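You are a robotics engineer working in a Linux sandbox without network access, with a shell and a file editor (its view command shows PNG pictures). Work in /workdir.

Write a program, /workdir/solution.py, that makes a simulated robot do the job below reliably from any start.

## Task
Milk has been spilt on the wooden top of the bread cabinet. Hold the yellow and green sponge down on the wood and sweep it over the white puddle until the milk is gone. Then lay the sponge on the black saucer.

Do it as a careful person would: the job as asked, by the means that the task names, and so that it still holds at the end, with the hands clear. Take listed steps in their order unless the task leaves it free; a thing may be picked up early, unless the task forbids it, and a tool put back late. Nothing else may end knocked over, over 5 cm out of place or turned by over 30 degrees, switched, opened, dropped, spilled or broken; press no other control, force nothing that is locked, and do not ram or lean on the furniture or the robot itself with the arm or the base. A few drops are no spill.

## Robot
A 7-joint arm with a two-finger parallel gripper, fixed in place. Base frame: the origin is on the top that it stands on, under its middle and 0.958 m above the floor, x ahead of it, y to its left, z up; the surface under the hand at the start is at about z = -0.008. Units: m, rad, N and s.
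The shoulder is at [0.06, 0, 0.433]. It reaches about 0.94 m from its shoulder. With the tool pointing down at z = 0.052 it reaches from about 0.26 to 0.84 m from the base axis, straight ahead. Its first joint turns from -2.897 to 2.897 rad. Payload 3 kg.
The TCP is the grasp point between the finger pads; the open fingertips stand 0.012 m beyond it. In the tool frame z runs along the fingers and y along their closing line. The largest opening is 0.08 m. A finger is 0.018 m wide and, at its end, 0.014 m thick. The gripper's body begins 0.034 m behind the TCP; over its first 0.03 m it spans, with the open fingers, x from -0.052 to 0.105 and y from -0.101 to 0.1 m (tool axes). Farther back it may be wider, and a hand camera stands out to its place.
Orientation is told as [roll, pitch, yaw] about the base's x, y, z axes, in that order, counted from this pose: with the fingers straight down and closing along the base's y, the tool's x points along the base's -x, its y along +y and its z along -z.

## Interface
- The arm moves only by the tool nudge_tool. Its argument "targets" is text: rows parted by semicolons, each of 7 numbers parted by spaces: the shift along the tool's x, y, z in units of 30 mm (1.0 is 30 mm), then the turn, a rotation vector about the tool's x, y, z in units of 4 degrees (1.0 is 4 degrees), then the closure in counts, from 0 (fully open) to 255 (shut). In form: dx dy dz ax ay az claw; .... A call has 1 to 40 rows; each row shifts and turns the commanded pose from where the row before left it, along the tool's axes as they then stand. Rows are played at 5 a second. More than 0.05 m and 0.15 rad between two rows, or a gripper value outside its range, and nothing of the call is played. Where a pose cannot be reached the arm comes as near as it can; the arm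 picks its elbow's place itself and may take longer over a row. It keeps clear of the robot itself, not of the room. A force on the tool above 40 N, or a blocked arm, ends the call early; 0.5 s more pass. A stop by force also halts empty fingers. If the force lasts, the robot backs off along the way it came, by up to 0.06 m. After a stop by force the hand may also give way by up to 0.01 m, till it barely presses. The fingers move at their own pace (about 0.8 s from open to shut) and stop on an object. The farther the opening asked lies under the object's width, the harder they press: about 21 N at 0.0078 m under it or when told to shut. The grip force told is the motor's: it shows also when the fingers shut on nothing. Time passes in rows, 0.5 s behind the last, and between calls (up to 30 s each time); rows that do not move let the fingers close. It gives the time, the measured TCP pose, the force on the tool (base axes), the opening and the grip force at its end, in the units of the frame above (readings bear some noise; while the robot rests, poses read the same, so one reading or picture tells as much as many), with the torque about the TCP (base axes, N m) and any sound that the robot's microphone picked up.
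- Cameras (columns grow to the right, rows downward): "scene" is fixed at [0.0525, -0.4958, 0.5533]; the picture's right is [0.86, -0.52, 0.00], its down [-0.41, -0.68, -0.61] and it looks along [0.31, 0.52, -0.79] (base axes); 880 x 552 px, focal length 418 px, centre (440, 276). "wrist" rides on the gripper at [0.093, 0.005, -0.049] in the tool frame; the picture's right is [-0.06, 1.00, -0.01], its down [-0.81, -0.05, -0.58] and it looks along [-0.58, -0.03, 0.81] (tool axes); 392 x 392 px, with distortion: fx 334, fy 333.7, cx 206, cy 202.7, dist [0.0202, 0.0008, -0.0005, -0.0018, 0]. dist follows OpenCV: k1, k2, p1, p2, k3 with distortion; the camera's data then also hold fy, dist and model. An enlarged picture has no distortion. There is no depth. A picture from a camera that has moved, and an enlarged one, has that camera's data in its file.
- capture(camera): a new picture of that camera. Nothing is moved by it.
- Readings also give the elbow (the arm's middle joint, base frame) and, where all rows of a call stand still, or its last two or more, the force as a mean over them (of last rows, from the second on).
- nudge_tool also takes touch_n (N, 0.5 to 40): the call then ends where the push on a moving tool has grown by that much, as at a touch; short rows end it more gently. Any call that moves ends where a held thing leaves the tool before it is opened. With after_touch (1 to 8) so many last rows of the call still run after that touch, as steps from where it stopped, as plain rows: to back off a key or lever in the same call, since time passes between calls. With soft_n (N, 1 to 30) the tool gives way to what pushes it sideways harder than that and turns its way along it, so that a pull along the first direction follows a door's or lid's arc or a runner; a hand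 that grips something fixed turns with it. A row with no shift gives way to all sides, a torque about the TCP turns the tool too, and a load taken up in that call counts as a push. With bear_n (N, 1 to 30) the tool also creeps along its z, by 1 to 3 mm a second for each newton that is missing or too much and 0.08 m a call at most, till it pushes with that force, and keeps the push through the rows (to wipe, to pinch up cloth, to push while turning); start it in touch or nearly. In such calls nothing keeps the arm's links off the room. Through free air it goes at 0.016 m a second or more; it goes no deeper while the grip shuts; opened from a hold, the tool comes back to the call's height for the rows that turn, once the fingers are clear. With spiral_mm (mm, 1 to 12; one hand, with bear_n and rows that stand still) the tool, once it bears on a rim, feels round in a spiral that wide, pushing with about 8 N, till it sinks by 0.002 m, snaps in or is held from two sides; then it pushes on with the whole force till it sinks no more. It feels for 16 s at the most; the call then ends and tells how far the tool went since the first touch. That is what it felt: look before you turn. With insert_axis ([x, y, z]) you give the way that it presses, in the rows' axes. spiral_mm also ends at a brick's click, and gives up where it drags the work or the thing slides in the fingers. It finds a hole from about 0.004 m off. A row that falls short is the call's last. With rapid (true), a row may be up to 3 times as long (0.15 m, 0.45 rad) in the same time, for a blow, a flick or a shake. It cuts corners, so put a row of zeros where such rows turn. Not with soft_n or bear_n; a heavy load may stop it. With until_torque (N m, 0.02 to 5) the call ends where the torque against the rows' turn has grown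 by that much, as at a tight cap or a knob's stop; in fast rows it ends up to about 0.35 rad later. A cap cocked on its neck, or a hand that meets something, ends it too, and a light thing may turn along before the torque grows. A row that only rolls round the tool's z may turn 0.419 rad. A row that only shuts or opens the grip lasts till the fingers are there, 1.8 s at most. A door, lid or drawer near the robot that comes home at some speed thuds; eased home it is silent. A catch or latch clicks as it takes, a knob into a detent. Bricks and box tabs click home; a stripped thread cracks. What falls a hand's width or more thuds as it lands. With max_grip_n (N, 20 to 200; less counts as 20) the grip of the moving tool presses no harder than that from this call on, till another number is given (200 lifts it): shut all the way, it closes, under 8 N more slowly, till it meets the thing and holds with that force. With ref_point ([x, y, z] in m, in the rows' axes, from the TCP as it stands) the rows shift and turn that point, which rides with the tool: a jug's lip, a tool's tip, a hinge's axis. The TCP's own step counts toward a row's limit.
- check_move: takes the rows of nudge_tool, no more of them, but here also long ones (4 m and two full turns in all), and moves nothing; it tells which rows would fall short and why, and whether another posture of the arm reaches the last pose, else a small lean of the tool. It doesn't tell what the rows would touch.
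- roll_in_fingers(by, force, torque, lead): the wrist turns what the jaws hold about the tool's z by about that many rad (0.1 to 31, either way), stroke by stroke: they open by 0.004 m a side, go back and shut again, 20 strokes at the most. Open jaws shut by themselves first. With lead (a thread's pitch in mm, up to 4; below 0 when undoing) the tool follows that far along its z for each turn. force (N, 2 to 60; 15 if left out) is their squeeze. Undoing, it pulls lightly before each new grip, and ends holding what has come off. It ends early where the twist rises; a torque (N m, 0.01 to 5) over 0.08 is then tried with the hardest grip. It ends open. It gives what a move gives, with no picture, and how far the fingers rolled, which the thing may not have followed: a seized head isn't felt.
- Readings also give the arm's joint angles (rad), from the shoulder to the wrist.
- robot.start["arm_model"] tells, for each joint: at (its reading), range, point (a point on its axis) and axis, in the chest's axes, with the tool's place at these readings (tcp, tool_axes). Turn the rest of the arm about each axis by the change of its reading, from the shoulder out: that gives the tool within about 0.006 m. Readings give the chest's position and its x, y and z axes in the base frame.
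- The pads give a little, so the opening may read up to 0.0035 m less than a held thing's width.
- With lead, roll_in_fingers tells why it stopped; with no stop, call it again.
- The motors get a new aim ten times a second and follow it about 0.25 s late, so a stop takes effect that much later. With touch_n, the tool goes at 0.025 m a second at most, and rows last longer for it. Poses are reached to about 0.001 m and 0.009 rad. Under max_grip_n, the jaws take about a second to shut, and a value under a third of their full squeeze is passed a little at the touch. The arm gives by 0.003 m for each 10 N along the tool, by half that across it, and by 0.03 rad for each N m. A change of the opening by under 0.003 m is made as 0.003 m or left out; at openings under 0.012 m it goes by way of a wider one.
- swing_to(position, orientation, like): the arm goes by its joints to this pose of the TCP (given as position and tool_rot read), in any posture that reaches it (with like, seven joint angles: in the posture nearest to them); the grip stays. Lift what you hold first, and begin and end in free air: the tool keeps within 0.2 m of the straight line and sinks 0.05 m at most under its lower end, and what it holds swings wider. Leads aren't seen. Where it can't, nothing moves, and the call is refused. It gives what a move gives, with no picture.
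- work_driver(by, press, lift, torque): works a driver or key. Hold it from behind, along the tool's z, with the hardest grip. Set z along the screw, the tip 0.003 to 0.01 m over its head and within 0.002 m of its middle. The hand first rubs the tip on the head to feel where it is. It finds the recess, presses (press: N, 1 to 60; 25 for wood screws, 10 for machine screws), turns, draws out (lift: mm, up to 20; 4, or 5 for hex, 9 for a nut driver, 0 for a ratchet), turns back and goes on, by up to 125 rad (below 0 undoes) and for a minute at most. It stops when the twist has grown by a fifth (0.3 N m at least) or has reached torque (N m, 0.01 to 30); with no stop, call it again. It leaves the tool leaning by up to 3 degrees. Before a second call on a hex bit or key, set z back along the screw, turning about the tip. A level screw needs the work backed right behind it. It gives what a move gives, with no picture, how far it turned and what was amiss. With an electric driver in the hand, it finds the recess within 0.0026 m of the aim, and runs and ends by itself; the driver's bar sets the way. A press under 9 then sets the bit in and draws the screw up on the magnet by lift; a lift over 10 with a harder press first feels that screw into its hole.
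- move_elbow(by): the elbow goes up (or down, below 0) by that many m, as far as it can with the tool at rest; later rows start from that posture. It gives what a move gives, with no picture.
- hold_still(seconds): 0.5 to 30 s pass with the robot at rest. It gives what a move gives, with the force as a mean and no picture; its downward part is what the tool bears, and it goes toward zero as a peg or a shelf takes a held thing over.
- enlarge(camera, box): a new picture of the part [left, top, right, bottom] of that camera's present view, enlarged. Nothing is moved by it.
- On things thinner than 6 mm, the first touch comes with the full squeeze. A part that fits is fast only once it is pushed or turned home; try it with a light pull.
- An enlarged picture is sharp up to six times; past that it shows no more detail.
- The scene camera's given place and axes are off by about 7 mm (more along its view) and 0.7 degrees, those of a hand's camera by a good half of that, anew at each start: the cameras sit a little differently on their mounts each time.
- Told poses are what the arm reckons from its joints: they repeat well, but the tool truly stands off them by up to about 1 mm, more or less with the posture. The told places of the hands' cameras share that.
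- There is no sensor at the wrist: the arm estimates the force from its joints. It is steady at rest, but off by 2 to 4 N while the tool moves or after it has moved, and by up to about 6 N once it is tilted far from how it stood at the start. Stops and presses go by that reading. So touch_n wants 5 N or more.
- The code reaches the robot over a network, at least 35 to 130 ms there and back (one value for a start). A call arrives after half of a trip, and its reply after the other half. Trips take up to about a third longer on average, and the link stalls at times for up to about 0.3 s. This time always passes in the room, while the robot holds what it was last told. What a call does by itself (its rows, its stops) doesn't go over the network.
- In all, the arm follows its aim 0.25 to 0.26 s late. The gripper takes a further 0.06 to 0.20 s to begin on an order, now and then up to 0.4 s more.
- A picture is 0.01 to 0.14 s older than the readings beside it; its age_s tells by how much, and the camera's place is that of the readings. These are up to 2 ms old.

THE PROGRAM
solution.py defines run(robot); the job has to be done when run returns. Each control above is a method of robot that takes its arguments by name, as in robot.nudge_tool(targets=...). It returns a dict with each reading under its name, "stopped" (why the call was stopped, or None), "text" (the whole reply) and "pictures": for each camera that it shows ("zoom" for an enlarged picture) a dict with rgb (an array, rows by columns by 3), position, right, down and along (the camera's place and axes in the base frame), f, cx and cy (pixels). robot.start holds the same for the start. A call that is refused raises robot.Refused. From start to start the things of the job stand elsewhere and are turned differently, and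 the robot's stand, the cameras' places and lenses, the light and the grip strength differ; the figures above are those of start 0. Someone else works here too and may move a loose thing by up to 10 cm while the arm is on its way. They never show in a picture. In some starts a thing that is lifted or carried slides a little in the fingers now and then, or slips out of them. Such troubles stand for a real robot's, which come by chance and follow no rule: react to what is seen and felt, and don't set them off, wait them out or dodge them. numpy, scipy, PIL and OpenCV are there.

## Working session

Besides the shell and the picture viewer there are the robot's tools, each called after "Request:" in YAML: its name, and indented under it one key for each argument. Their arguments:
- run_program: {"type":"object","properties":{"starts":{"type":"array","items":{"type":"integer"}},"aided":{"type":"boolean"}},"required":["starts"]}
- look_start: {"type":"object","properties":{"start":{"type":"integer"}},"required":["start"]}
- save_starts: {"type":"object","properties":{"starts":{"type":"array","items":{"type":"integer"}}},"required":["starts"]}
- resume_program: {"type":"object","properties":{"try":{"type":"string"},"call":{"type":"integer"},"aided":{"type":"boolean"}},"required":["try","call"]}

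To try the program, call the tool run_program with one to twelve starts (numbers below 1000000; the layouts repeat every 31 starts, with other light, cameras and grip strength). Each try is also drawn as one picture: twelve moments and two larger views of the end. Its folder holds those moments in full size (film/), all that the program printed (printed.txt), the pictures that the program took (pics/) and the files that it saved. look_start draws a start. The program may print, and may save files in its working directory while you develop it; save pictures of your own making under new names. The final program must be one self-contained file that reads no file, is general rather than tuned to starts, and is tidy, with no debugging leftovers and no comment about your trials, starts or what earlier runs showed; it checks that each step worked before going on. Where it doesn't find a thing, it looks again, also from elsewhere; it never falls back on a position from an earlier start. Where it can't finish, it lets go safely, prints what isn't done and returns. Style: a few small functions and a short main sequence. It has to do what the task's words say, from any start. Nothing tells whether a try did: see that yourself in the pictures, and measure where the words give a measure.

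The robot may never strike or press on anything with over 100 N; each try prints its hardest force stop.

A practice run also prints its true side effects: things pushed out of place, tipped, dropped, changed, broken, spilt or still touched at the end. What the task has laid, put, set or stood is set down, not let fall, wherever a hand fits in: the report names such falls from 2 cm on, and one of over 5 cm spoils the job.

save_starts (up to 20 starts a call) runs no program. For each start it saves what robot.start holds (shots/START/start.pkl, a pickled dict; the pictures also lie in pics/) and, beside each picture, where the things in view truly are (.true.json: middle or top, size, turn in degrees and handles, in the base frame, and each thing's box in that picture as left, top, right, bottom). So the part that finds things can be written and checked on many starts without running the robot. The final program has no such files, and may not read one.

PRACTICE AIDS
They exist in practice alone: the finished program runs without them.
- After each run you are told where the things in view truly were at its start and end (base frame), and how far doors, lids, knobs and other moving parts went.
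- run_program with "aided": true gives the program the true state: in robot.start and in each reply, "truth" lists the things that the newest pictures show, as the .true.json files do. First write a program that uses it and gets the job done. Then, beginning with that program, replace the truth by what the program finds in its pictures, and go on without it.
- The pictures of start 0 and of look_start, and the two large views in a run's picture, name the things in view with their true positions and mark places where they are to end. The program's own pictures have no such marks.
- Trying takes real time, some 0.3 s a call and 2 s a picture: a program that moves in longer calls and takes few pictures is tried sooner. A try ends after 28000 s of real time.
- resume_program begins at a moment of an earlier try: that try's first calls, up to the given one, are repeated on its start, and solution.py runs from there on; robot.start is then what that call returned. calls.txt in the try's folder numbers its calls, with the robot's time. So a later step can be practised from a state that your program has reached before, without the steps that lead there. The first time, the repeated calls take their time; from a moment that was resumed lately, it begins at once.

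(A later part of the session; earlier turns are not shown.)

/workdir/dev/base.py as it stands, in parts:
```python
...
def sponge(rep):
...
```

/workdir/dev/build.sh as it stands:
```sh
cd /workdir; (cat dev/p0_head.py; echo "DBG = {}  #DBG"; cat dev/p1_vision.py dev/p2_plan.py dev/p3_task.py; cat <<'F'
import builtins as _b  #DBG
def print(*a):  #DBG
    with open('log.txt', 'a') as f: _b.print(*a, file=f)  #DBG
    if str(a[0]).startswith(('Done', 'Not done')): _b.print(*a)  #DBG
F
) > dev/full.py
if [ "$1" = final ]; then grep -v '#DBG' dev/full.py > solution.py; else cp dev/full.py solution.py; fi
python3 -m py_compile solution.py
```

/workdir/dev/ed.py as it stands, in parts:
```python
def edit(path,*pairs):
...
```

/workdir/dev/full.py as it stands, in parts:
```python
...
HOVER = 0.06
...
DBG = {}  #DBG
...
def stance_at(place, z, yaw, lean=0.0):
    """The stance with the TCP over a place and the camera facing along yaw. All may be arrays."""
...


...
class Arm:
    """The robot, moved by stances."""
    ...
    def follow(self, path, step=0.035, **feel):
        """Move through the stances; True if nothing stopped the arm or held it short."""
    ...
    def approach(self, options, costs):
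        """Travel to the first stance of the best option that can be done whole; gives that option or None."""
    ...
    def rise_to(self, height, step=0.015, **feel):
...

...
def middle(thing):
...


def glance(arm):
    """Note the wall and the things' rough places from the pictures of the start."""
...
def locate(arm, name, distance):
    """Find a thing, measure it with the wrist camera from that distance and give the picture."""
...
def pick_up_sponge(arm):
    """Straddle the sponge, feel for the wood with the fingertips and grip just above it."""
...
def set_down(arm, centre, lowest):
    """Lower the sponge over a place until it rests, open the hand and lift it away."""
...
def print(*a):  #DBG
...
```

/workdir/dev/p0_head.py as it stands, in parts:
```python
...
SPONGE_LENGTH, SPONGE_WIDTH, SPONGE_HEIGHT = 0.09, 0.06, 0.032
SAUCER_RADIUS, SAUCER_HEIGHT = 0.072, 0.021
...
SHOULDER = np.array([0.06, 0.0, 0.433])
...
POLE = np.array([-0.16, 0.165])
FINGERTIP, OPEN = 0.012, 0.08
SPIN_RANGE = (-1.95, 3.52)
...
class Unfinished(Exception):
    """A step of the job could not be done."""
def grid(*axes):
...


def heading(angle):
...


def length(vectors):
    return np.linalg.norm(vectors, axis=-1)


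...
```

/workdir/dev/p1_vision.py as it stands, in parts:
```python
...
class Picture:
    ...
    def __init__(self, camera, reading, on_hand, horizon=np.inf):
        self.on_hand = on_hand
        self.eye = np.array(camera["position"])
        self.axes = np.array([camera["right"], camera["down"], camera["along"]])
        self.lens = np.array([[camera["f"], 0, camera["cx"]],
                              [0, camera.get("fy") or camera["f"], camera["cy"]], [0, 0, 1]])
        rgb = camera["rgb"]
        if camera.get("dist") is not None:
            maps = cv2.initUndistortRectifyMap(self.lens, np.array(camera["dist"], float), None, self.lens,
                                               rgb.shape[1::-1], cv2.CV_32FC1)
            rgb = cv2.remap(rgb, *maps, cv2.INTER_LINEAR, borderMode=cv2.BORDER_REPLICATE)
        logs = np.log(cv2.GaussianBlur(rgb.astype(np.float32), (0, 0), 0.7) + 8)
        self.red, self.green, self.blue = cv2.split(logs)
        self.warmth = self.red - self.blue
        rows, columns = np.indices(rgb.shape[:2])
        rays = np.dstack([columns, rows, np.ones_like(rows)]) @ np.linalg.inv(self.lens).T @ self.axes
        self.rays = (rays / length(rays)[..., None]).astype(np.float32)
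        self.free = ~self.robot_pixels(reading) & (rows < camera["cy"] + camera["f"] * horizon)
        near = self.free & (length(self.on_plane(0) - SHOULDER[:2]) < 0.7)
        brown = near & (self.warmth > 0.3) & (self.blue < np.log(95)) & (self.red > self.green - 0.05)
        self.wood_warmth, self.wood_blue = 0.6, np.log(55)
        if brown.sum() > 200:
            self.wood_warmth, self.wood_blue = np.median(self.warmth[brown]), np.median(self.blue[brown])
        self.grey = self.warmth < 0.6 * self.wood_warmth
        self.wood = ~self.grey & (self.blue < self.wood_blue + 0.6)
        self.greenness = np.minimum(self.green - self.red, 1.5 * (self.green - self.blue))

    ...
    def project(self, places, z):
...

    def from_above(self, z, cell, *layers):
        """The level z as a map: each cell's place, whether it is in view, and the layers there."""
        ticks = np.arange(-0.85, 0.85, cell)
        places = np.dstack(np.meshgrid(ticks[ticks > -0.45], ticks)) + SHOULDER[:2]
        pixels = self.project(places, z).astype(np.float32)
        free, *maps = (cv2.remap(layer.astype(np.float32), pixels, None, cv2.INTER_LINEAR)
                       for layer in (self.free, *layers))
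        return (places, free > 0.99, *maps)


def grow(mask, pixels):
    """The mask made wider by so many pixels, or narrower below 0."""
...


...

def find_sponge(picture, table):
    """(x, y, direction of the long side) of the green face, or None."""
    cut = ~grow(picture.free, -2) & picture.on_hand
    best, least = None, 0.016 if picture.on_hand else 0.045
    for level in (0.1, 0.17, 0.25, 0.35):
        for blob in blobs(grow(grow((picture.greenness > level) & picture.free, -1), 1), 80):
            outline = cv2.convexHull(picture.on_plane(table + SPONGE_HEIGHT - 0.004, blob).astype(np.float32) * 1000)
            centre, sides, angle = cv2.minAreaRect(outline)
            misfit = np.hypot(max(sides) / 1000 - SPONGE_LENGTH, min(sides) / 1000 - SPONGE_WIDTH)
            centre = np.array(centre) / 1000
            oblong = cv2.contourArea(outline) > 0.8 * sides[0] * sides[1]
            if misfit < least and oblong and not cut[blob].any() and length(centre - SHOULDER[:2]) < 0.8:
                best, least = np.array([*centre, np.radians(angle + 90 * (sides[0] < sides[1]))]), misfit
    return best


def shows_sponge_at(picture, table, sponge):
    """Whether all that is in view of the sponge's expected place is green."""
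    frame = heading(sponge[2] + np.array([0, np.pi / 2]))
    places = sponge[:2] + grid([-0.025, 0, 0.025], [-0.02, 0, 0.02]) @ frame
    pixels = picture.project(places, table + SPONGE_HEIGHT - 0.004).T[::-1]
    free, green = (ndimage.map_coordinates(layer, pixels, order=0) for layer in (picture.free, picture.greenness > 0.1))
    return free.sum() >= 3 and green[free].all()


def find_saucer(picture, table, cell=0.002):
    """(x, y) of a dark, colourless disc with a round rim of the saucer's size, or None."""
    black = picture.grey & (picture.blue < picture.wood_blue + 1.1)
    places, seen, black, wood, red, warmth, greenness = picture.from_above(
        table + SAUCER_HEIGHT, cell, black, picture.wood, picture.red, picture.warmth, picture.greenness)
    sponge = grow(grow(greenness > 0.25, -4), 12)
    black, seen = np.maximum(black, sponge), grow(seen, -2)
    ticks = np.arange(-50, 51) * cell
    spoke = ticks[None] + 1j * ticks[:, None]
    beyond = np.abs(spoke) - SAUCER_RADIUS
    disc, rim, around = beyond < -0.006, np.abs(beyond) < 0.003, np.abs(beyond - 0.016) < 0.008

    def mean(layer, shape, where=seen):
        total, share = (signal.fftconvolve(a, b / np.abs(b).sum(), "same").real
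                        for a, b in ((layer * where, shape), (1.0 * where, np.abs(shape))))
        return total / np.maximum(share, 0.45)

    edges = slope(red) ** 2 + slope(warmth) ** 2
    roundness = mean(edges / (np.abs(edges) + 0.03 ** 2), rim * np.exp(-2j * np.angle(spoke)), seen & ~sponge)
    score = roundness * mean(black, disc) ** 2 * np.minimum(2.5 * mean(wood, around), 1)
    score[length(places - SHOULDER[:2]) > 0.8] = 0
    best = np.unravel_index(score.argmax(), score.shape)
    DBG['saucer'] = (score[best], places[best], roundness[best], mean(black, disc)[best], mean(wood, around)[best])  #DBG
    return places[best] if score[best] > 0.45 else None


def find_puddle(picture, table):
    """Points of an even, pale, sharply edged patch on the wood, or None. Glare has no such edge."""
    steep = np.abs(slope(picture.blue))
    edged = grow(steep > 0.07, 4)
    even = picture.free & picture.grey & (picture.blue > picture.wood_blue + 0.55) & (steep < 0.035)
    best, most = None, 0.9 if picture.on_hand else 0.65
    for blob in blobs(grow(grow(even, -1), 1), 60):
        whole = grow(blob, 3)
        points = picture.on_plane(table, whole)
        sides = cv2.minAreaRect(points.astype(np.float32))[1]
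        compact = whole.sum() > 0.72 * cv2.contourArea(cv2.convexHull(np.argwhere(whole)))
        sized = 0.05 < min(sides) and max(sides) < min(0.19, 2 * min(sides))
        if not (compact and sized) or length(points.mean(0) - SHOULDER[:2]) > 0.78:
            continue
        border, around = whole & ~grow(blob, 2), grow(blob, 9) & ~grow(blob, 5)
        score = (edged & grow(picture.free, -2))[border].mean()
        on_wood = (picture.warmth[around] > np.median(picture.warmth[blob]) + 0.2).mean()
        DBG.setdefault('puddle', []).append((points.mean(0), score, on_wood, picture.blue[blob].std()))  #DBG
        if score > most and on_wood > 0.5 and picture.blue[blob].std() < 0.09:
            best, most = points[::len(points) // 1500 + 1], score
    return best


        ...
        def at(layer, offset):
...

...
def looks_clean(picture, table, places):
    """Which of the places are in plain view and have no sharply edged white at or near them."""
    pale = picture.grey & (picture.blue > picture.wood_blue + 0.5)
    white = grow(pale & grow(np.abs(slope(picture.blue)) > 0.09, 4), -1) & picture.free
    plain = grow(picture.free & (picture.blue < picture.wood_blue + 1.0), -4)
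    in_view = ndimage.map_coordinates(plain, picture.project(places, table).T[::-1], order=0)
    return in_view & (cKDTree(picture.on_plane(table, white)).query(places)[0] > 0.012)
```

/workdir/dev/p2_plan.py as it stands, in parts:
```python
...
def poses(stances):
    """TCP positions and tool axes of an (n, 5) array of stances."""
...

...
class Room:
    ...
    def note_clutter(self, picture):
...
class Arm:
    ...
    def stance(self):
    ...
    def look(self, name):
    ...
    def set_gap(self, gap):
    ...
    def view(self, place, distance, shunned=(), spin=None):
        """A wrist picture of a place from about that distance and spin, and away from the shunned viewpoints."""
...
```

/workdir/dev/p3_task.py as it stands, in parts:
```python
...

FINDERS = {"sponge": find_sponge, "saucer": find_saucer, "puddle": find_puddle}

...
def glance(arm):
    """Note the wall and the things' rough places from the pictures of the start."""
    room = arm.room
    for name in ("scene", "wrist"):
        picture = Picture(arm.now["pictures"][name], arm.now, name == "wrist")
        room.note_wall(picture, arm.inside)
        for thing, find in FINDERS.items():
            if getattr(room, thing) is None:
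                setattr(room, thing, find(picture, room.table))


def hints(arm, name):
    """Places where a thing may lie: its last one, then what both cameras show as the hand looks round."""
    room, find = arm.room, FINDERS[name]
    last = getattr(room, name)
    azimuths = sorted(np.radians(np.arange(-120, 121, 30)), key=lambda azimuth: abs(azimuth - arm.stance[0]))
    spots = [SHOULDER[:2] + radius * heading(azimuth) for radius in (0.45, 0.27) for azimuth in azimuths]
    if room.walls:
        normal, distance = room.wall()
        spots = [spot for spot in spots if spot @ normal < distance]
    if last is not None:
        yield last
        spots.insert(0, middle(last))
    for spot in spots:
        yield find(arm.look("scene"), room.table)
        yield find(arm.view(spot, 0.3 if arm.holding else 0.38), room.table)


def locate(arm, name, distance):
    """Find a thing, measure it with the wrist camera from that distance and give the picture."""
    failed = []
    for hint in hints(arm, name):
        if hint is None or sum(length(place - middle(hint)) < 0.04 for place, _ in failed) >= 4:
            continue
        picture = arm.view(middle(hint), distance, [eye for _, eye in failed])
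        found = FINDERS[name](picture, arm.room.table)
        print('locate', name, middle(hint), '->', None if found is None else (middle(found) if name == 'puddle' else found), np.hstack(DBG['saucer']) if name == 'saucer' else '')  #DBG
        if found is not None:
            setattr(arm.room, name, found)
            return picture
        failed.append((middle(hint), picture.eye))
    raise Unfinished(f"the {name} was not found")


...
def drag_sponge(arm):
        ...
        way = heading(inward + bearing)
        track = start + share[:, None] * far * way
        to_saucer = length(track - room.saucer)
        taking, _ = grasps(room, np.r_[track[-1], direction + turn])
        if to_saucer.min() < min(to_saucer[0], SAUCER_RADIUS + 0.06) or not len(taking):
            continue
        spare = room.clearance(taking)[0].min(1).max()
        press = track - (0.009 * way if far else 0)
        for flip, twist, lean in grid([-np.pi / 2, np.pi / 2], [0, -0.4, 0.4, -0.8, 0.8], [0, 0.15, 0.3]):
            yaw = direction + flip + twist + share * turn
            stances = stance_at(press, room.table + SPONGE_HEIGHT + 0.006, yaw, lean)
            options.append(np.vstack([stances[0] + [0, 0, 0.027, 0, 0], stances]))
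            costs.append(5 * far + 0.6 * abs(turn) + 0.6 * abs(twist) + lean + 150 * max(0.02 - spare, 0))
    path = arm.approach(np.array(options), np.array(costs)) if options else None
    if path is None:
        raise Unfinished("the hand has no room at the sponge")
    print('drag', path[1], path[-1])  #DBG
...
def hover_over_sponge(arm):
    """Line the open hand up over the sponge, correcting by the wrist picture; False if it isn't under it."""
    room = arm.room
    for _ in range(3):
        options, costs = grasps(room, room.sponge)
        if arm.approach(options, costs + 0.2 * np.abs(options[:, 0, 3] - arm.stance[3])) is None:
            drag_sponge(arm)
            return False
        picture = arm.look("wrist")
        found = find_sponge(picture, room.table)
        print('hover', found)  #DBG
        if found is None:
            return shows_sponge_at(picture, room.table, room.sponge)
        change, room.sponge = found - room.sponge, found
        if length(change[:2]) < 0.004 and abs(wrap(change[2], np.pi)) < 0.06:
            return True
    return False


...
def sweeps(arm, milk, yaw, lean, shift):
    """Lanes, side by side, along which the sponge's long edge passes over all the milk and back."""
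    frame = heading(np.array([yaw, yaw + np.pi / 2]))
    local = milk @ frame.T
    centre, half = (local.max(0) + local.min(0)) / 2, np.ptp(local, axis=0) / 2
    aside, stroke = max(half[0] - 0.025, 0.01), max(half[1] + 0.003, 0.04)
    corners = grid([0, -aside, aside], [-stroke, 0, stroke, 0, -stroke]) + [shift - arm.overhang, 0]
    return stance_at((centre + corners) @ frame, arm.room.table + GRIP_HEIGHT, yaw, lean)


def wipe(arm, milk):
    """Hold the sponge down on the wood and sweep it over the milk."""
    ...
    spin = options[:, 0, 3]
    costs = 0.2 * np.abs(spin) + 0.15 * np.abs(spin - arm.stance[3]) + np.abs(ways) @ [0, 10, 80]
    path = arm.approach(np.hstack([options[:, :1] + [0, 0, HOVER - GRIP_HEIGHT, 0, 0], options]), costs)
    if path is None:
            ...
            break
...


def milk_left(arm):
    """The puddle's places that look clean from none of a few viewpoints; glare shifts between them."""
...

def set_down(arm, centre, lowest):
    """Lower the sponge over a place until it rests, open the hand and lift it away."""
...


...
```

```bash
cd /workdir; grep -E "^(locate|drag|hover|laid)|touch_n" runs/008_start2/log.txt | sed 's/stopped in row.*\[\]/STOP/; s/  */ /g' | cut -c1-130; echo; grep -hE "^(locate sponge|drag|hover)" runs/008_start{1,12}/log.txt; python3 dev/sheet.py 190 1520 $(ls runs/008_start2/pics/*wrist.png | tail -n +2| head -32) 
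```

```text
locate puddle [ 0.063 -0.399] -> None 
locate puddle [ 0.244 -0.145] -> [ 0.246 -0.15 ] 
locate saucer [0.308 0.132] -> [0.318 0.13 ] [0.555 0.318 0.13 0.659 0.918 0.897]
locate sponge [0.049 0.285] -> [0.05 0.302 1.854] 
hover [0.038 0.305 1.856]
hover [0.037 0.306 1.851]
 t78 23 {'touch_n': 6} [ 1.645 0.312 0.006 3.355 -0.002] F [1.3, -0.8, 1.0] g 0.0799 0.2 q [ 1.7 0.8 -0.1 2.7 -0.1 -0.4 -3.2] STOP
 t93 9 {'touch_n': 5} [-0.487 0.254 0.018 2.934 0.048] F [-0.2, -2.3, 3.6] g 0.0329 9.4 q [-0.4 0.8 -0.2 2.9 -0.3 -0.4 -2.7] STOP
locate saucer [0.318 0.13 ] -> [0.224 0.09 ] [0.739 0.224 0.09 0.805 0.958 0.844]
 t151 14 {'touch_n': 5} [0.481 0.196 0.026 2.662 0.207] F [-1.1, -1.2, 1.8] g 0.0329 9.4 q [ 0.6 0.7 -0.2 2.9 -0.4 -0.3 -2.3] STOP
locate saucer [0.224 0.09 ] -> None [0.416 0.234 0.102 0.574 0.851 0.719]
locate saucer [0.224 0.088] -> [0.072 0.016] [0.655 0.072 0.016 0.655 1. 0.768]
laid [0.218 0.086 3.116] [0.072 0.016]
locate sponge [0.218 0.086] -> None 
locate sponge [0.225 0.069] -> [0.211 0.094 3.115] 

locate sponge [0.241 0.196] -> [0.228 0.203 1.78 ] 
drag [0.88  0.263 0.038 2.871 0.3  ] [0.88  0.263 0.038 1.971 0.3  ]
locate sponge [0.228 0.203] -> [0.245 0.197 1.115] 
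drag [0.817 0.271 0.038 2.669 0.   ] [0.817 0.271 0.038 2.069 0.   ]
locate sponge [0.245 0.197] -> [0.247 0.2   0.553] 
hover [0.25  0.206 0.549]
hover [0.251 0.207 0.555]
locate sponge [ 0.018 -0.188] -> [ 0.024 -0.191  0.163] 
drag [-1.805  0.194  0.038  3.138  0.3  ] [-1.148  0.246  0.038  1.881  0.3  ]
locate sponge [ 0.17  -0.226] -> None 
locate sponge [ 0.062 -0.189] -> [ 0.063 -0.19   2.739] 
drag [-1.603  0.191  0.038  3.171  0.3  ] [-0.896  0.23   0.038  2.764  0.3  ]
locate sponge [ 0.212 -0.178] -> [ 0.209 -0.181  3.053] 
hover None
```

View /workdir/dev/t.png

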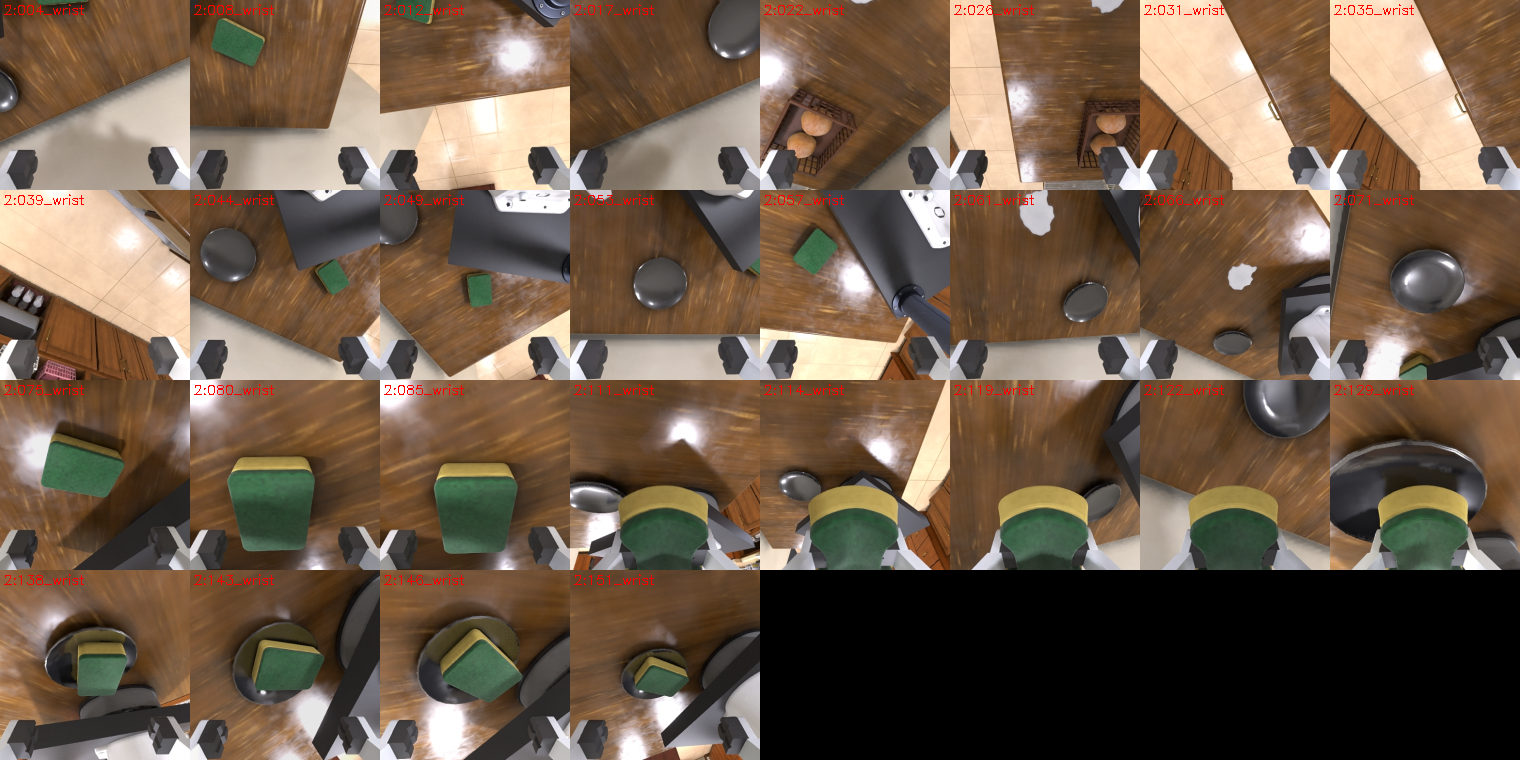

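```bash
cd /workdir; grep -h -A4 "^drag" runs/008_start{1,12}/log.txt runs/007_start16/log.txt | grep -E "^  t" | grep -v " [23] {} " | sed 's/stopped in row.*\[\]/STOP/; s/  */ /g' | cut -c1-130; python3 dev/sheet.py 190 1520 $(ls runs/008_start12/pics/*wrist.png | tail -n +4| head -6) $(ls runs/008_start1/pics/*wrist.png | tail -n +4| head -10) 
```

```text
 t29 14 {'touch_n': 9} [0.879 0.263 0.032 2.876 0.301] F [0.3, -0.4, 5.0] g 0.0299 0.0 q [ 0.8 0.6 0. 2.8 -0.4 0.1 -2.6] STOP
 t37 36 {} [0.883 0.263 0.032 1.974 0.295] F [-3.7, 1.6, 6.2] g 0.0299 0.0 q [ 0.9 0.6 0. 2.8 -0.1 0.1 -1.9] []
 t51 14 {'touch_n': 9} [ 0.816 0.272 0.032 2.674 -0.004] F [-1.4, -0.4, 5.2] g 0.0296 0.1 q [ 1. 0.7 -0.2 2.9 -0.3 -0.4 -2.4] STOP
 t56 24 {} [ 0.817 0.27 0.032 2.07 -0.001] F [-0.4, -1.1, 5.4] g 0.0296 0.1 q [ 0.9 0.7 -0.1 2.9 -0.1 -0.4 -2. ] []
 t23 14 {'touch_n': 9} [-1.804 0.194 0.04 3.139 0.3 ] F [-0.2, 0.6, 6.2] g 0.0304 0.2 q [-1.8 0.6 -0.2 2.9 -0.8 -0.1 -2.5] STOP
 t32 50 {} [-1.268 0.226 0.04 2.128 0.309] F [-3.7, 2.0, 11.3] g 0.0304 0.1 q [-1.3 0.6 -0.1 2.9 -0.4 0. -1.8] []
 t34 50 {} [-1.147 0.246 0.039 1.877 0.308] F [0.5, 0.7, 4.6] g 0.0296 0.2 q [-1.2 0.6 -0. 2.8 -0.3 0.1 -1.7] []
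 t54 14 {'touch_n': 9} [-1.599 0.192 0.038 3.171 0.299] F [-0.6, 1.7, 7.3] g 0.0301 0.1 q [-1.6 0.6 -0.1 2.9 -0.2 -0.1 -3. ] STOP
 t58 20 {} [-0.898 0.229 0.039 2.762 0.305] F [-6.3, -0.2, 9.1] g 0.0298 0.0 q [-0.9 0.6 -0. 2.9 -0. 0. -2.7] []
 t20 14 {'touch_n': 9} [-1.74 0.191 0.039 3.205 0.299] F [-0.6, 1.5, 8.8] g 0.0295 0.0 q [-1.7 0.6 -0.1 3. -0.2 -0.1 -3.1] STOP
 t25 22 {} [-1.505 0.205 0.04 2.659 0.298] F [-4.0, 3.6, 8.7] g 0.0295 0.1 q [-1.5 0.6 0. 2.9 0.1 -0.1 -2.7] []
 t39 14 {'touch_n': 9} [-1.468 0.205 0.041 2.641 0.304] F [-1.2, 0.5, 6.7] g 0.0295 0.0 q [-1.5 0.6 0. 2.9 0. -0.1 -2.7] STOP
 t41 7 {} [-1.6 0.241 0.041 2.766 0.307] F [2.2, 3.9, 6.2] g 0.0295 0.1 q [-1.6 0.6 -0. 2.8 -0. 0.1 -2.7] []
```

View /workdir/dev/t.png

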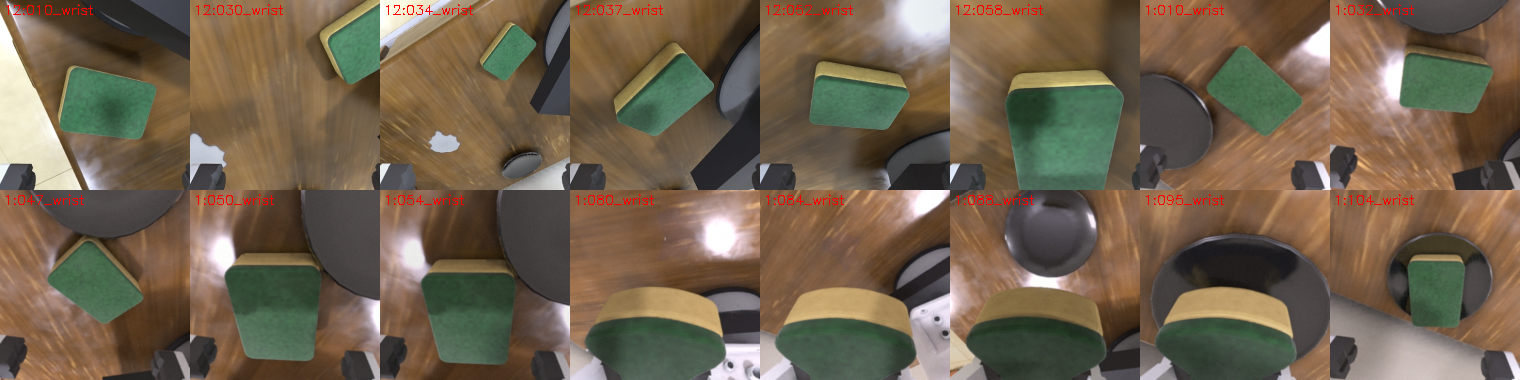

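```bash
cd /workdir; python3 - <<'E'
import cv2,glob,numpy as np
a=[cv2.resize(cv2.imread(f'runs/008_start1/pics/{n}_wrist.png')[:210,60:330],None,fx=1.6,fy=1.6) for n in('080','084')]
f=cv2.imread(sorted(glob.glob('runs/008_start1/film/*'))[-1]);print(f.shape);h,w=f.shape[:2]
c=f[int(h*.7):int(h*.95),int(w*.34):int(w*.54)];a.append(cv2.resize(c,(432,336)))
cv2.imwrite('dev/t.png',np.hstack(a))
E
```

```text
(400, 640, 3)
```

View /workdir/dev/t.png

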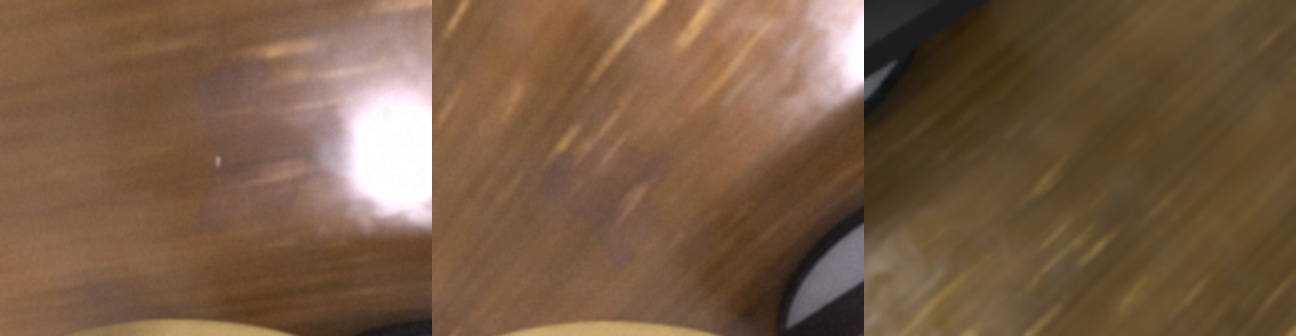

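```bash
cd /workdir; cat dev/full.py > solution.py; cat >> solution.py <<'E'
def run(robot):
    arm=Arm(robot);glance(arm);room=arm.room
    locate(arm,'puddle',.3);pick_up_sponge(arm)
    c=middle(room.puddle)-[arm.overhang,0]
    S=lambda x,y,h:stance_at(c+[x,y],room.table+h,0.)
    arm.approach(S(0,-.09,HOVER)[None,None],np.zeros(1))
    def passes(x,n):
        arm.follow(S(x,-.09,HOVER));arm.rise_to(.035);arm.rise_to(.008,.003,touch_n=5)
        arm.follow(np.array([S(x,.09*(-1)**k,arm.height) for k in range(n)]),.016,bear_n=5);arm.rise_to(HOVER)
    passes(-.045,1);passes(.04,4)
    arm.follow(S(.0,0,.2))
    for k in range(8):
        robot.capture(camera='wrist');robot.hold_still(seconds=10)
    set_down(arm,c+[0,-.1],.008)
E
```

```text
(no output)
```

Request:
run_program:
  starts: [4]
  aided: true

```text
start 4: the program ran to its end; ended at 148 s after 54 calls; force stops 0; side effects: none; picture: runs/009_start4/film.png
truly, at the start (base frame, m): sponge middle [0.333, -0.013, 0.009]; saucer middle [0.322, 0.281, 0.004], turned -64.0 degrees
truly, at the end (base frame, m): sponge middle [0.478, -0.009, 0.009]; saucer middle [0.322, 0.281, 0.004], turned -64.0 degrees; bread roll middle [0.825, 0.171, 0.02]; utensil drawer middle [0.161, -0.008, -0.195], slid to 0.0 (shut 0.0, open 0.34); roll basket middle [0.884, 0.158, 0.028], turned -12.0 degrees
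truly, parts that move: utensil drawer slides from 0 (shut) to 340 (open) mm: 0 at the start, 0 to 0 on the way, 0 at the end; order pad drawer slides from 0 (shut) to 340 (open) mm: 0 at the start, 0 to 0 on the way, 0 at the end
```

```bash
cd /workdir; python3 - <<'E'
import cv2,glob,numpy as np
d=sorted(glob.glob('runs/*'))[-1]
a=[cv2.imread(f)[:220,50:350] for f in sorted(glob.glob(d+'/pics/*wrist.png'))[-8:]]
cv2.imwrite('dev/t.png',np.vstack([np.hstack(a[:4]),np.hstack(a[4:])]))
E
```

```text
(no output)
```

View /workdir/dev/t.png

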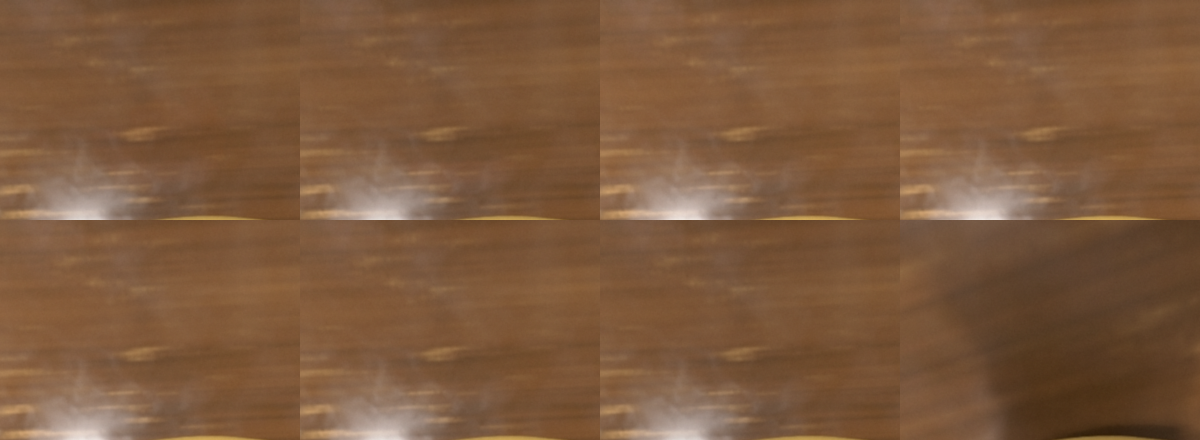

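```bash
cd /workdir; python3 - <<'E'
import sys;sys.path.insert(0,'dev');from ed import edit
edit('dev/p1_vision.py',
(("def find_sponge","    for level in"),'''def find_sponge(picture, table, rough=False):
    """(x, y, direction of the long side) of the green face, or None. For a rough place a part of it will do."""
    cut = ~grow(picture.free, -2) & (not rough)
    best, least = None, 0.055 if rough else 0.016
'''),
("cv2.contourArea(outline) > 0.8 * sides[0] * sides[1]","rough or cv2.contourArea(outline) > 0.8 * sides[0] * sides[1]"),
("def find_saucer(picture, table, cell=0.002):","def find_saucer(picture, table, rough=False, cell=0.002):"),
("    black = picture.grey & (picture.blue < picture.wood_blue + 1.1)\n",""),
("cell, black, picture.wood","cell, picture.black, picture.wood"),
("        self.greenness =","        self.black = self.grey & (self.blue < self.wood_blue + 1.1)\n        self.greenness ="),
("np.maximum(black, sponge)","np.maximum(black, grow(sponge, 12))"),
("    score[length(places - SHOULDER[:2]) > 0.8] = 0\n","    score[(length(places - SHOULDER[:2]) > 0.8) | (length(places) < FOOT_RADIUS + 0.045)] = 0\n"),
("score[best] > 0.45 else","score[best] > (0.3 if rough else 0.45) else"),
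("def find_puddle(picture, table):","def find_puddle(picture, table, rough=False):"),
("0.9 if picture.on_hand else 0.65","0.55 if rough else 0.9"),
("sized = 0.05 < min(sides) and max(sides) < min(0.19, 2 * min(sides))","sized = 0.05 < max(sides) < min(0.19, (3 if rough else 1.8) * min(sides))"),
(("def shows_sponge_at","def find_saucer"),""),
("    def from_above(",'''    def at(self, layer, places, z):
        """A layer's values where it shows these places; zero outside the picture."""
        return ndimage.map_coordinates(layer, self.project(places, z).T[::-1], order=0)

    def shows(self, mask, places, z):
        """Whether some of the places are in view, and nearly all of those lie in the mask."""
        free = self.at(self.free, places, z)
        return free.sum() >= 3 and self.at(mask, places, z)[free].mean() > 0.9

    def from_above('''),
('''    in_view = ndimage.map_coordinates(plain, picture.project(places, table).T[::-1], order=0)
    return in_view & (''','    return picture.at(plain, places, table) & ('),
)
edit('dev/p0_head.py',("FINGERTIP, OPEN","FOOT_RADIUS = 0.115\nFINGERTIP, OPEN"))
edit('dev/p3_task.py',
("find(picture, room.table))","find(picture, room.table, rough=True))"),
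("for radius in (0.45, 0.27)","for radius in (0.36, 0.55)"),
('''    azimuths = sorted(np.radians(np.arange(-120, 121, 30)), key=lambda azimuth: abs(azimuth - arm.stance[0]))
''','''    azimuths = np.radians([0, -30, -60, -90, 30, 60, 90, 120, -120])
'''),
('''        yield find(arm.look("scene"), room.table)
        yield find(arm.view(spot, 0.3 if arm.holding else 0.38), room.table)''','''        yield find(arm.look("scene"), room.table, rough=True)
        yield find(arm.view(spot, 0.3 if arm.holding else 0.38), room.table, rough=True)'''),
(("    failed = []\n","    raise Unfinished(f\"the {name}"),'''    room, find, failed = arm.room, FINDERS[name], []
    for hint in hints(arm, name):
        for _ in range(3):
            eyes = [eye for place, eye in failed if hint is not None and length(place - middle(hint)) < 0.03]
            if hint is None or len(eyes) >= 4:
                break
            picture = arm.view(middle(hint), distance, eyes)
            found = find(picture, room.table)
            print('locate', name, middle(hint), '->', None if found is None else (middle(found) if name == 'puddle' else found), np.hstack(DBG['saucer']) if name == 'saucer' else '')  #DBG
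            if found is not None:
                setattr(room, name, found)
                return picture
            failed.append((middle(hint), picture.eye))
            hint = find(picture, room.table, rough=True)
'''),
("[0, 0.15, 0.3]):","[0, 0.15, 0.3, 0.4, 0.6, 0.8]):"),
("            return shows_sponge_at(picture, room.table, room.sponge)","""            face = room.sponge[:2] + grid([-0.025, 0, 0.025], [-0.02, 0, 0.02]) @ frame(room.sponge[2])
            return picture.shows(picture.greenness > 0.1, face, room.table + SPONGE_HEIGHT - 0.004)"""),
("    frame = heading(np.array([yaw, yaw + np.pi / 2]))\n    local = milk @ frame.T\n","    local = milk @ frame(yaw).T\n"),
("(centre + corners) @ frame,","(centre + corners) @ frame(yaw),"),
("    path = arm.approach(np.hstack([options[:, :1]","""    track = poses(options.reshape(-1, 5))[0].reshape(len(ways), -1, 3)[..., :2]
    costs += 40 * np.maximum(SAUCER_RADIUS + 0.06 - length(track - arm.room.saucer).min(1), 0)
    path = arm.approach(np.hstack([options[:, :1]"""),
(("def set_down",None),'''def carry_over(arm, centre):
    """Bring the held sponge over a place, as level and as near to it as there is room for; True on arrival."""
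    offsets = np.vstack([[0, 0], grid([0.008, 0.016], np.radians(np.arange(0, 360, 45)))])
    yaw, lean, index = grid(np.radians(np.arange(0, 360, 15)), np.linspace(0, 0.42, 7), range(len(offsets))).T
    off, bearing = offsets[index.astype(int)].T
    place = centre + off[:, None] * heading(bearing) - arm.overhang * heading(yaw)
    options = np.stack([stance_at(place, arm.room.table + height, yaw, lean)
                        for height in (HOVER + 0.03 * lean, 0.028 + 0.025 * lean)], 1)
    return arm.approach(options, 4 * lean + 50 * off + 0.2 * np.abs(options[:, 0, 3] - arm.stance[3])) is not None


def let_go(arm):
    """Lower the sponge until it rests, open the hand and lift it away."""
    arm.rise_to(FINGERTIP + 0.004, 0.003, touch_n=5)
    arm.set_gap(OPEN)
    arm.rise_to(HOVER + 0.01)


def lay_on_saucer(arm):
    """Lay the held sponge on the saucer; True if it is then seen lying there."""
    room = arm.room
    locate(arm, "saucer", 0.24)
    if not carry_over(arm, room.saucer):
        raise Unfinished("the hand has no room at the saucer")
    picture = arm.look("wrist")
    found = find_saucer(picture, room.table, rough=True)
    dish = room.saucer + 0.045 * heading(np.radians(np.arange(0, 360, 10)))
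    print('over', found, DBG['saucer'][0], picture.shows(picture.grey, dish, room.table + 0.012))  #DBG
    if not (picture.shows(picture.grey, dish, room.table + 0.012) if found is None else length(found - room.saucer) < 0.015):
        print('moved')  #DBG
        return False
    let_go(arm)
    picture = locate(arm, "saucer", 0.22)
    room.sponge = find_sponge(picture, room.table + 0.011, rough=True)
    print('laid', room.sponge, room.saucer)  #DBG
    return room.sponge is not None and length(room.sponge[:2] - room.saucer) < 0.028


def do_job(arm, to_do):
    """Work through the steps, striking each off once it is seen to be done."""
    room = arm.room
    glance(arm)
    room.note_clutter(locate(arm, "puddle", 0.36))
    print('clutter', len(arm.room.clutter), cKDTree(arm.room.clutter).query(middle(arm.room.puddle))[0])  #DBG
    locate(arm, "saucer", 0.28)
    milk, wipes = room.puddle, 0
    for _ in range(16):
        try:
            if not arm.holding:
                pick_up_sponge(arm)
            if len(milk) and wipes < 5:
                wipe(arm, milk)
                milk, wipes = milk_left(arm), wipes + 1
                if not len(milk):
                    to_do.remove(WIPING)
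            elif lay_on_saucer(arm):
                to_do.remove(LAYING)
                return
        except Dropped:
            print('dropped', arm.now['position'])  #DBG
            room.sponge = np.r_[arm.now["position"][:2], 0]


def run(robot):
    np.set_printoptions(precision=3, suppress=True, linewidth=200)  #DBG
    arm, to_do = Arm(robot), [WIPING, LAYING]
    try:
        do_job(arm, to_do)
    except (Unfinished, robot.Refused) as trouble:
        print(f"Stopped: {trouble}.")
    with contextlib.suppress(Dropped, robot.Refused):
        if arm.holding:
            if not carry_over(arm, arm.room.saucer):
                carry_over(arm, middle(arm.room.puddle))
            let_go(arm)
    print(f"Not done: {' and '.join(to_do)}." if to_do else "Done: the milk is gone and the sponge lies on the saucer.")
'''),
("FINDERS = ",'WIPING, LAYING = "wiping up the milk", "laying the sponge on the saucer"\nFINDERS = '))
edit('dev/p0_head.py',("def length(",'''def frame(angle):
    return heading(angle + np.array([0, np.pi / 2]))


def length('''))
E
sed -i "s/('Done', 'Not done')/('Stopped', 'Not done')/" dev/build.sh; sh dev/build.sh
```

```text
(no output)
```

Request:
run_program:
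  starts: [5,7,9,10,11,13,14,15,17,18,19,33]

```text
start 5: the program ran to its end; ended at 91 s after 69 calls; force stops 0; side effects: none; picture: runs/010_start5/film.png
truly, at the start (base frame, m): sponge middle [0.299, 0.112, 0.011]; saucer middle [0.225, 0.492, 0.005], turned 152.0 degrees
truly, at the end (base frame, m): sponge middle [0.226, 0.491, 0.022]; saucer middle [0.225, 0.492, 0.005], turned 152.0 degrees; bread roll middle [0.505, 0.761, 0.022]
truly, parts that move: utensil drawer slides from 0 (shut) to 340 (open) mm: 0 at the start, 0 to 0 on the way, 0 at the end; order pad drawer slides from 0 (shut) to 340 (open) mm: 0 at the start, 0 to 0 on the way, 0 at the end

start 7: the program ran to its end; ended at 146 s after 132 calls; force stops 0; side effects: the hand isn't clear of sponge; picture: runs/010_start7/film.png
truly, at the start (base frame, m): sponge middle [0.308, 0.024, 0.013]; saucer middle [0.502, 0.344, 0.008], turned -63.0 degrees
truly, at the end (base frame, m): sponge middle [0.502, 0.345, 0.024]; saucer middle [0.502, 0.344, 0.008], turned -63.0 degrees; bread roll middle [0.827, 0.427, 0.025]; roll basket middle [0.884, 0.408, 0.032], turned -19.0 degrees
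truly, parts that move: order pad drawer slides from 0 (shut) to 340 (open) mm: 0 at the start, 0 to 0 on the way, 0 at the end
Not done: laying the sponge on the saucer.

start 9: the program ran to its end; ended at 148 s after 139 calls; force stops 0; side effects: the hand isn't clear of sponge; picture: runs/010_start9/film.png
truly, at the start (base frame, m): sponge middle [0.224, -0.213, 0.016]; saucer middle [0.637, -0.128, 0.01], turned -34.0 degrees
truly, at the end (base frame, m): sponge middle [0.641, -0.131, 0.027]; saucer middle [0.637, -0.128, 0.01], turned -34.0 degrees; bread roll middle [0.883, -0.415, 0.027]; roll basket middle [0.881, -0.475, 0.035], turned -92.0 degrees
truly, parts that move: utensil drawer slides from 0 (shut) to 340 (open) mm: 49.9 at the start, 49.9 to 49.9 on the way, 49.9 at the end
Not done: laying the sponge on the saucer.

start 10: the program ran to its end; ended at 156 s after 138 calls; force stops 0; side effects: the hand isn't clear of sponge; picture: runs/010_start10/film.png
truly, at the start (base frame, m): sponge middle [0.261, -0.133, 0.015]; saucer middle [0.334, 0.21, 0.01], turned -3.0 degrees
truly, at the end (base frame, m): sponge middle [0.335, 0.211, 0.026]; saucer middle [0.334, 0.21, 0.01], turned -3.0 degrees
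truly, parts that move: utensil drawer slides from 0 (shut) to 340 (open) mm: 38.7 at the start, 38.7 to 38.7 on the way, 38.7 at the end; order pad drawer slides from 0 (shut) to 340 (open) mm: 0 at the start, 0 to 0 on the way, 0 at the end
Not done: laying the sponge on the saucer.

start 11: the program ran to its end; ended at 157 s after 142 calls; force stops 0; side effects: the hand isn't clear of sponge; picture: runs/010_start11/film.png
truly, at the start (base frame, m): sponge middle [0.201, 0.348, 0.016]; saucer middle [0.486, 0.319, 0.011], turned -32.0 degrees
truly, at the end (base frame, m): sponge middle [0.483, 0.318, 0.027]; saucer middle [0.486, 0.319, 0.011], turned -32.0 degrees
truly, parts that move: utensil drawer slides from 0 (shut) to 340 (open) mm: 0 at the start, 0 to 0 on the way, 0 at the end; order pad drawer slides from 0 (shut) to 340 (open) mm: 0 at the start, 0 to 0 on the way, 0 at the end
Not done: laying the sponge on the saucer.

start 13: the program ran to its end; ended at 119 s after 101 calls; force stops 0; side effects: none; picture: runs/010_start13/film.png
truly, at the start (base frame, m): sponge middle [0.389, -0.085, 0.01]; saucer middle [0.328, 0.222, 0.005], turned 9.0 degrees
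truly, at the end (base frame, m): sponge middle [0.334, 0.22, 0.021]; saucer middle [0.33, 0.222, 0.005], turned 10.0 degrees
truly, parts that move: utensil drawer slides from 0 (shut) to 340 (open) mm: 35.5 at the start, 35.5 to 35.5 on the way, 35.5 at the end; order pad drawer slides from 0 (shut) to 340 (open) mm: 0 at the start, 0 to 0 on the way, 0 at the end

start 14: the program ran to its end; ended at 92 s after 64 calls; force stops 0; side effects: none; picture: runs/010_start14/film.png
truly, at the start (base frame, m): sponge middle [0.233, 0.374, 0.009]; saucer middle [0.403, 0.391, 0.003], turned 90.0 degrees; bread roll middle [0.827, 0.332, 0.02]
truly, at the end (base frame, m): sponge middle [0.4, 0.396, 0.021]; saucer middle [0.403, 0.391, 0.003], turned 90.0 degrees; bread roll middle [0.827, 0.332, 0.02]
truly, parts that move: utensil drawer slides from 0 (shut) to 340 (open) mm: 54.1 at the start, 54.1 to 54.1 on the way, 54.1 at the end; order pad drawer slides from 0 (shut) to 340 (open) mm: 0 at the start, 0 to 0 on the way, 0 at the end

start 15: the program ran to its end; ended at 169 s after 140 calls; force stops 0; side effects: the hand isn't clear of sponge; picture: runs/010_start15/film.png
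truly, at the start (base frame, m): sponge middle [0.076, 0.311, 0.012]; saucer middle [0.429, 0.351, 0.006], turned -148.0 degrees
truly, at the end (base frame, m): sponge middle [0.428, 0.348, 0.023]; saucer middle [0.429, 0.351, 0.006], turned -149.0 degrees; bread roll middle [0.828, 0.192, 0.023]
truly, parts that move: utensil drawer slides from 0 (shut) to 340 (open) mm: 0 at the start, 0 to 0 on the way, 0 at the end; order pad drawer slides from 0 (shut) to 340 (open) mm: 0 at the start, 0 to 0 on the way, 0 at the end
Not done: laying the sponge on the saucer.

start 17: the program ran to its end; ended at 152 s after 95 calls; force stops 0; side effects: none; picture: runs/010_start17/film.png
truly, at the start (base frame, m): sponge middle [0.015, -0.216, 0.01]; saucer middle [0.223, 0.153, 0.005], turned -55.0 degrees
truly, at the end (base frame, m): sponge middle [0.219, 0.158, 0.022]; saucer middle [0.224, 0.155, 0.005], turned -55.0 degrees
truly, parts that move: utensil drawer slides from 0 (shut) to 340 (open) mm: 0 at the start, 0 to 0 on the way, 0 at the end

start 18: the program ran to its end; ended at 97 s after 65 calls; force stops 0; side effects: none; picture: runs/010_start18/film.png
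truly, at the start (base frame, m): sponge middle [0.206, 0.223, 0.01]; saucer middle [0.392, 0.332, 0.004], turned -93.0 degrees
truly, at the end (base frame, m): sponge middle [0.396, 0.329, 0.02]; saucer middle [0.392, 0.331, 0.004], turned -92.0 degrees
truly, parts that move: order pad drawer slides from 0 (shut) to 340 (open) mm: 0 at the start, 0 to 0 on the way, 0 at the end

start 19: the program ran to its end; ended at 74 s after 46 calls; force stops 0; side effects: none; picture: runs/010_start19/film.png
truly, at the start (base frame, m): sponge middle [0.068, -0.232, 0.014]; saucer middle [0.263, -0.332, 0.009], turned -149.0 degrees
truly, at the end (base frame, m): sponge middle [0.271, -0.34, 0.028]; saucer middle [0.263, -0.332, 0.009], turned -149.0 degrees

start 33: the program ran to its end; ended at 103 s after 63 calls; force stops 0; side effects: none; picture: runs/010_start33/film.png
truly, at the start (base frame, m): sponge middle [0.044, 0.294, 0.009]; saucer middle [0.304, 0.137, 0.004], turned -20.0 degrees
truly, at the end (base frame, m): sponge middle [0.308, 0.136, 0.02]; saucer middle [0.305, 0.136, 0.004], turned -20.0 degrees
```

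```bash
cd /workdir; python3 dev/sum.py
```

```text
5 pu sa(0.87) sp h! T8 o10 W(l0. f0.052 c1.) d0 sa(0.88) MOVED sa(0.90) MOVED sa(0.89) MOVED sa(0.87) MOVED sa(0.88) sa(0.91)
7 pu sa(0.70) sp h h T10 o8 W(l0. f0.052 c0.068) d0 sa(0.81) MOVED sa(0.79) MOVED sa(0.81) MOVED sa(0.80) MOVED sa(0.79) MOVED sa(0.82) MOVED sa(0.80) MOVED sa(0.82) MOVED sa(0.80) MOVED sa(0.81) MOVED sa(0.82) MOVED sa(0.78) MOVED sa(0.78) MOVED sa(0.77) MOVED sa(0.78) MOVED
9 pu sa(0.92) sp h h T12 o5 W(l0. f0.052 c1.) d0 sa(0.87) MOVED sa(0.88) MOVED sa(0.91) MOVED sa(0.89) MOVED sa(0.89) MOVED sa(0.90) MOVED sa(0.88) MOVED sa(0.91) MOVED sa(0.89) MOVED sa(0.89) MOVED sa(0.87) MOVED sa(0.85) MOVED sa(0.88) MOVED sa(0.88) MOVED sa(0.88) MOVED
10 pu sa(0.78) sp h T13 o-3 W(l0. f0.052 c0.068) d0 sa(0.56) MOVED sa(0.73) MOVED sa(0.73) MOVED sa(0.74) MOVED sa(0.72) MOVED sa(0.72) MOVED sa(0.69) MOVED sa(0.64) MOVED sa(0.78) MOVED sa(0.57) MOVED sa(0.69) MOVED sa(0.76) MOVED sa(0.61) MOVED sa(0.75) MOVED sa(0.66) MOVED
11 pu! pu sa(0.86) sp h T12 o7 W(l0. f0.052 c0.066) d0 sa(0.85) MOVED sa(0.81) MOVED sa(0.82) MOVED sa(0.81) MOVED sa(0.84) MOVED sa(0.83) MOVED sa(0.84) MOVED sa(0.84) MOVED sa(0.83) MOVED sa(0.84) MOVED sa(0.84) MOVED sa(0.85) MOVED sa(0.84) MOVED sa(0.84) MOVED sa(0.84) MOVED
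13 pu sa(0.87) sp h T6 o11 W(l0. f0.052 c0.068) d0 sa(0.80) MOVED sa(0.82) MOVED sa(0.84) MOVED sa(0.90) MOVED sa(0.87) MOVED sa(0.88) MOVED sa(0.86) MOVED sa(0.89) MOVED sa(0.87) sa(0.86)
14 pu! pu sa(0.61) sp h h T5 o11 W(l0. f0.052 c0.068) d0 sa(0.74) MOVED sa(0.74) sa(0.72)
15 pu sa(0.91) sp h T7 o14 W(l0. f0.052 c1.) d0 sa(0.89) MOVED sa(0.88) MOVED sa(0.89) MOVED sa(0.89) MOVED sa(0.91) MOVED sa(0.89) MOVED sa(0.89) MOVED sa(0.89) MOVED sa(0.90) MOVED sa(0.91) MOVED sa(0.89) MOVED sa(0.90) MOVED sa(0.90) MOVED sa(0.90) MOVED sa(0.91) MOVED
17 pu sa!(0.42) sa(0.53) sp NOAP DRAG sp h h h sp h h! T6 o12 W(l0. f0.052 c0.068) d0 sa(0.52) sa(0.61)
18 pu sa(0.84) sp h h T6 o12 W(l0. f0.052 c0.068) d0 sa(0.80) MOVED sa(0.80) sa(0.90)
19 pu sa(0.69) sp h T17 o-0 W(l0. f0.052 c0.068) d0 sa(0.53) sa(0.49)
33 pu sa(0.71) sp h h T5 o11 W(l0.05 f0.008 c0.068) d519 d0 sa(0.67) sa(0.71)
```

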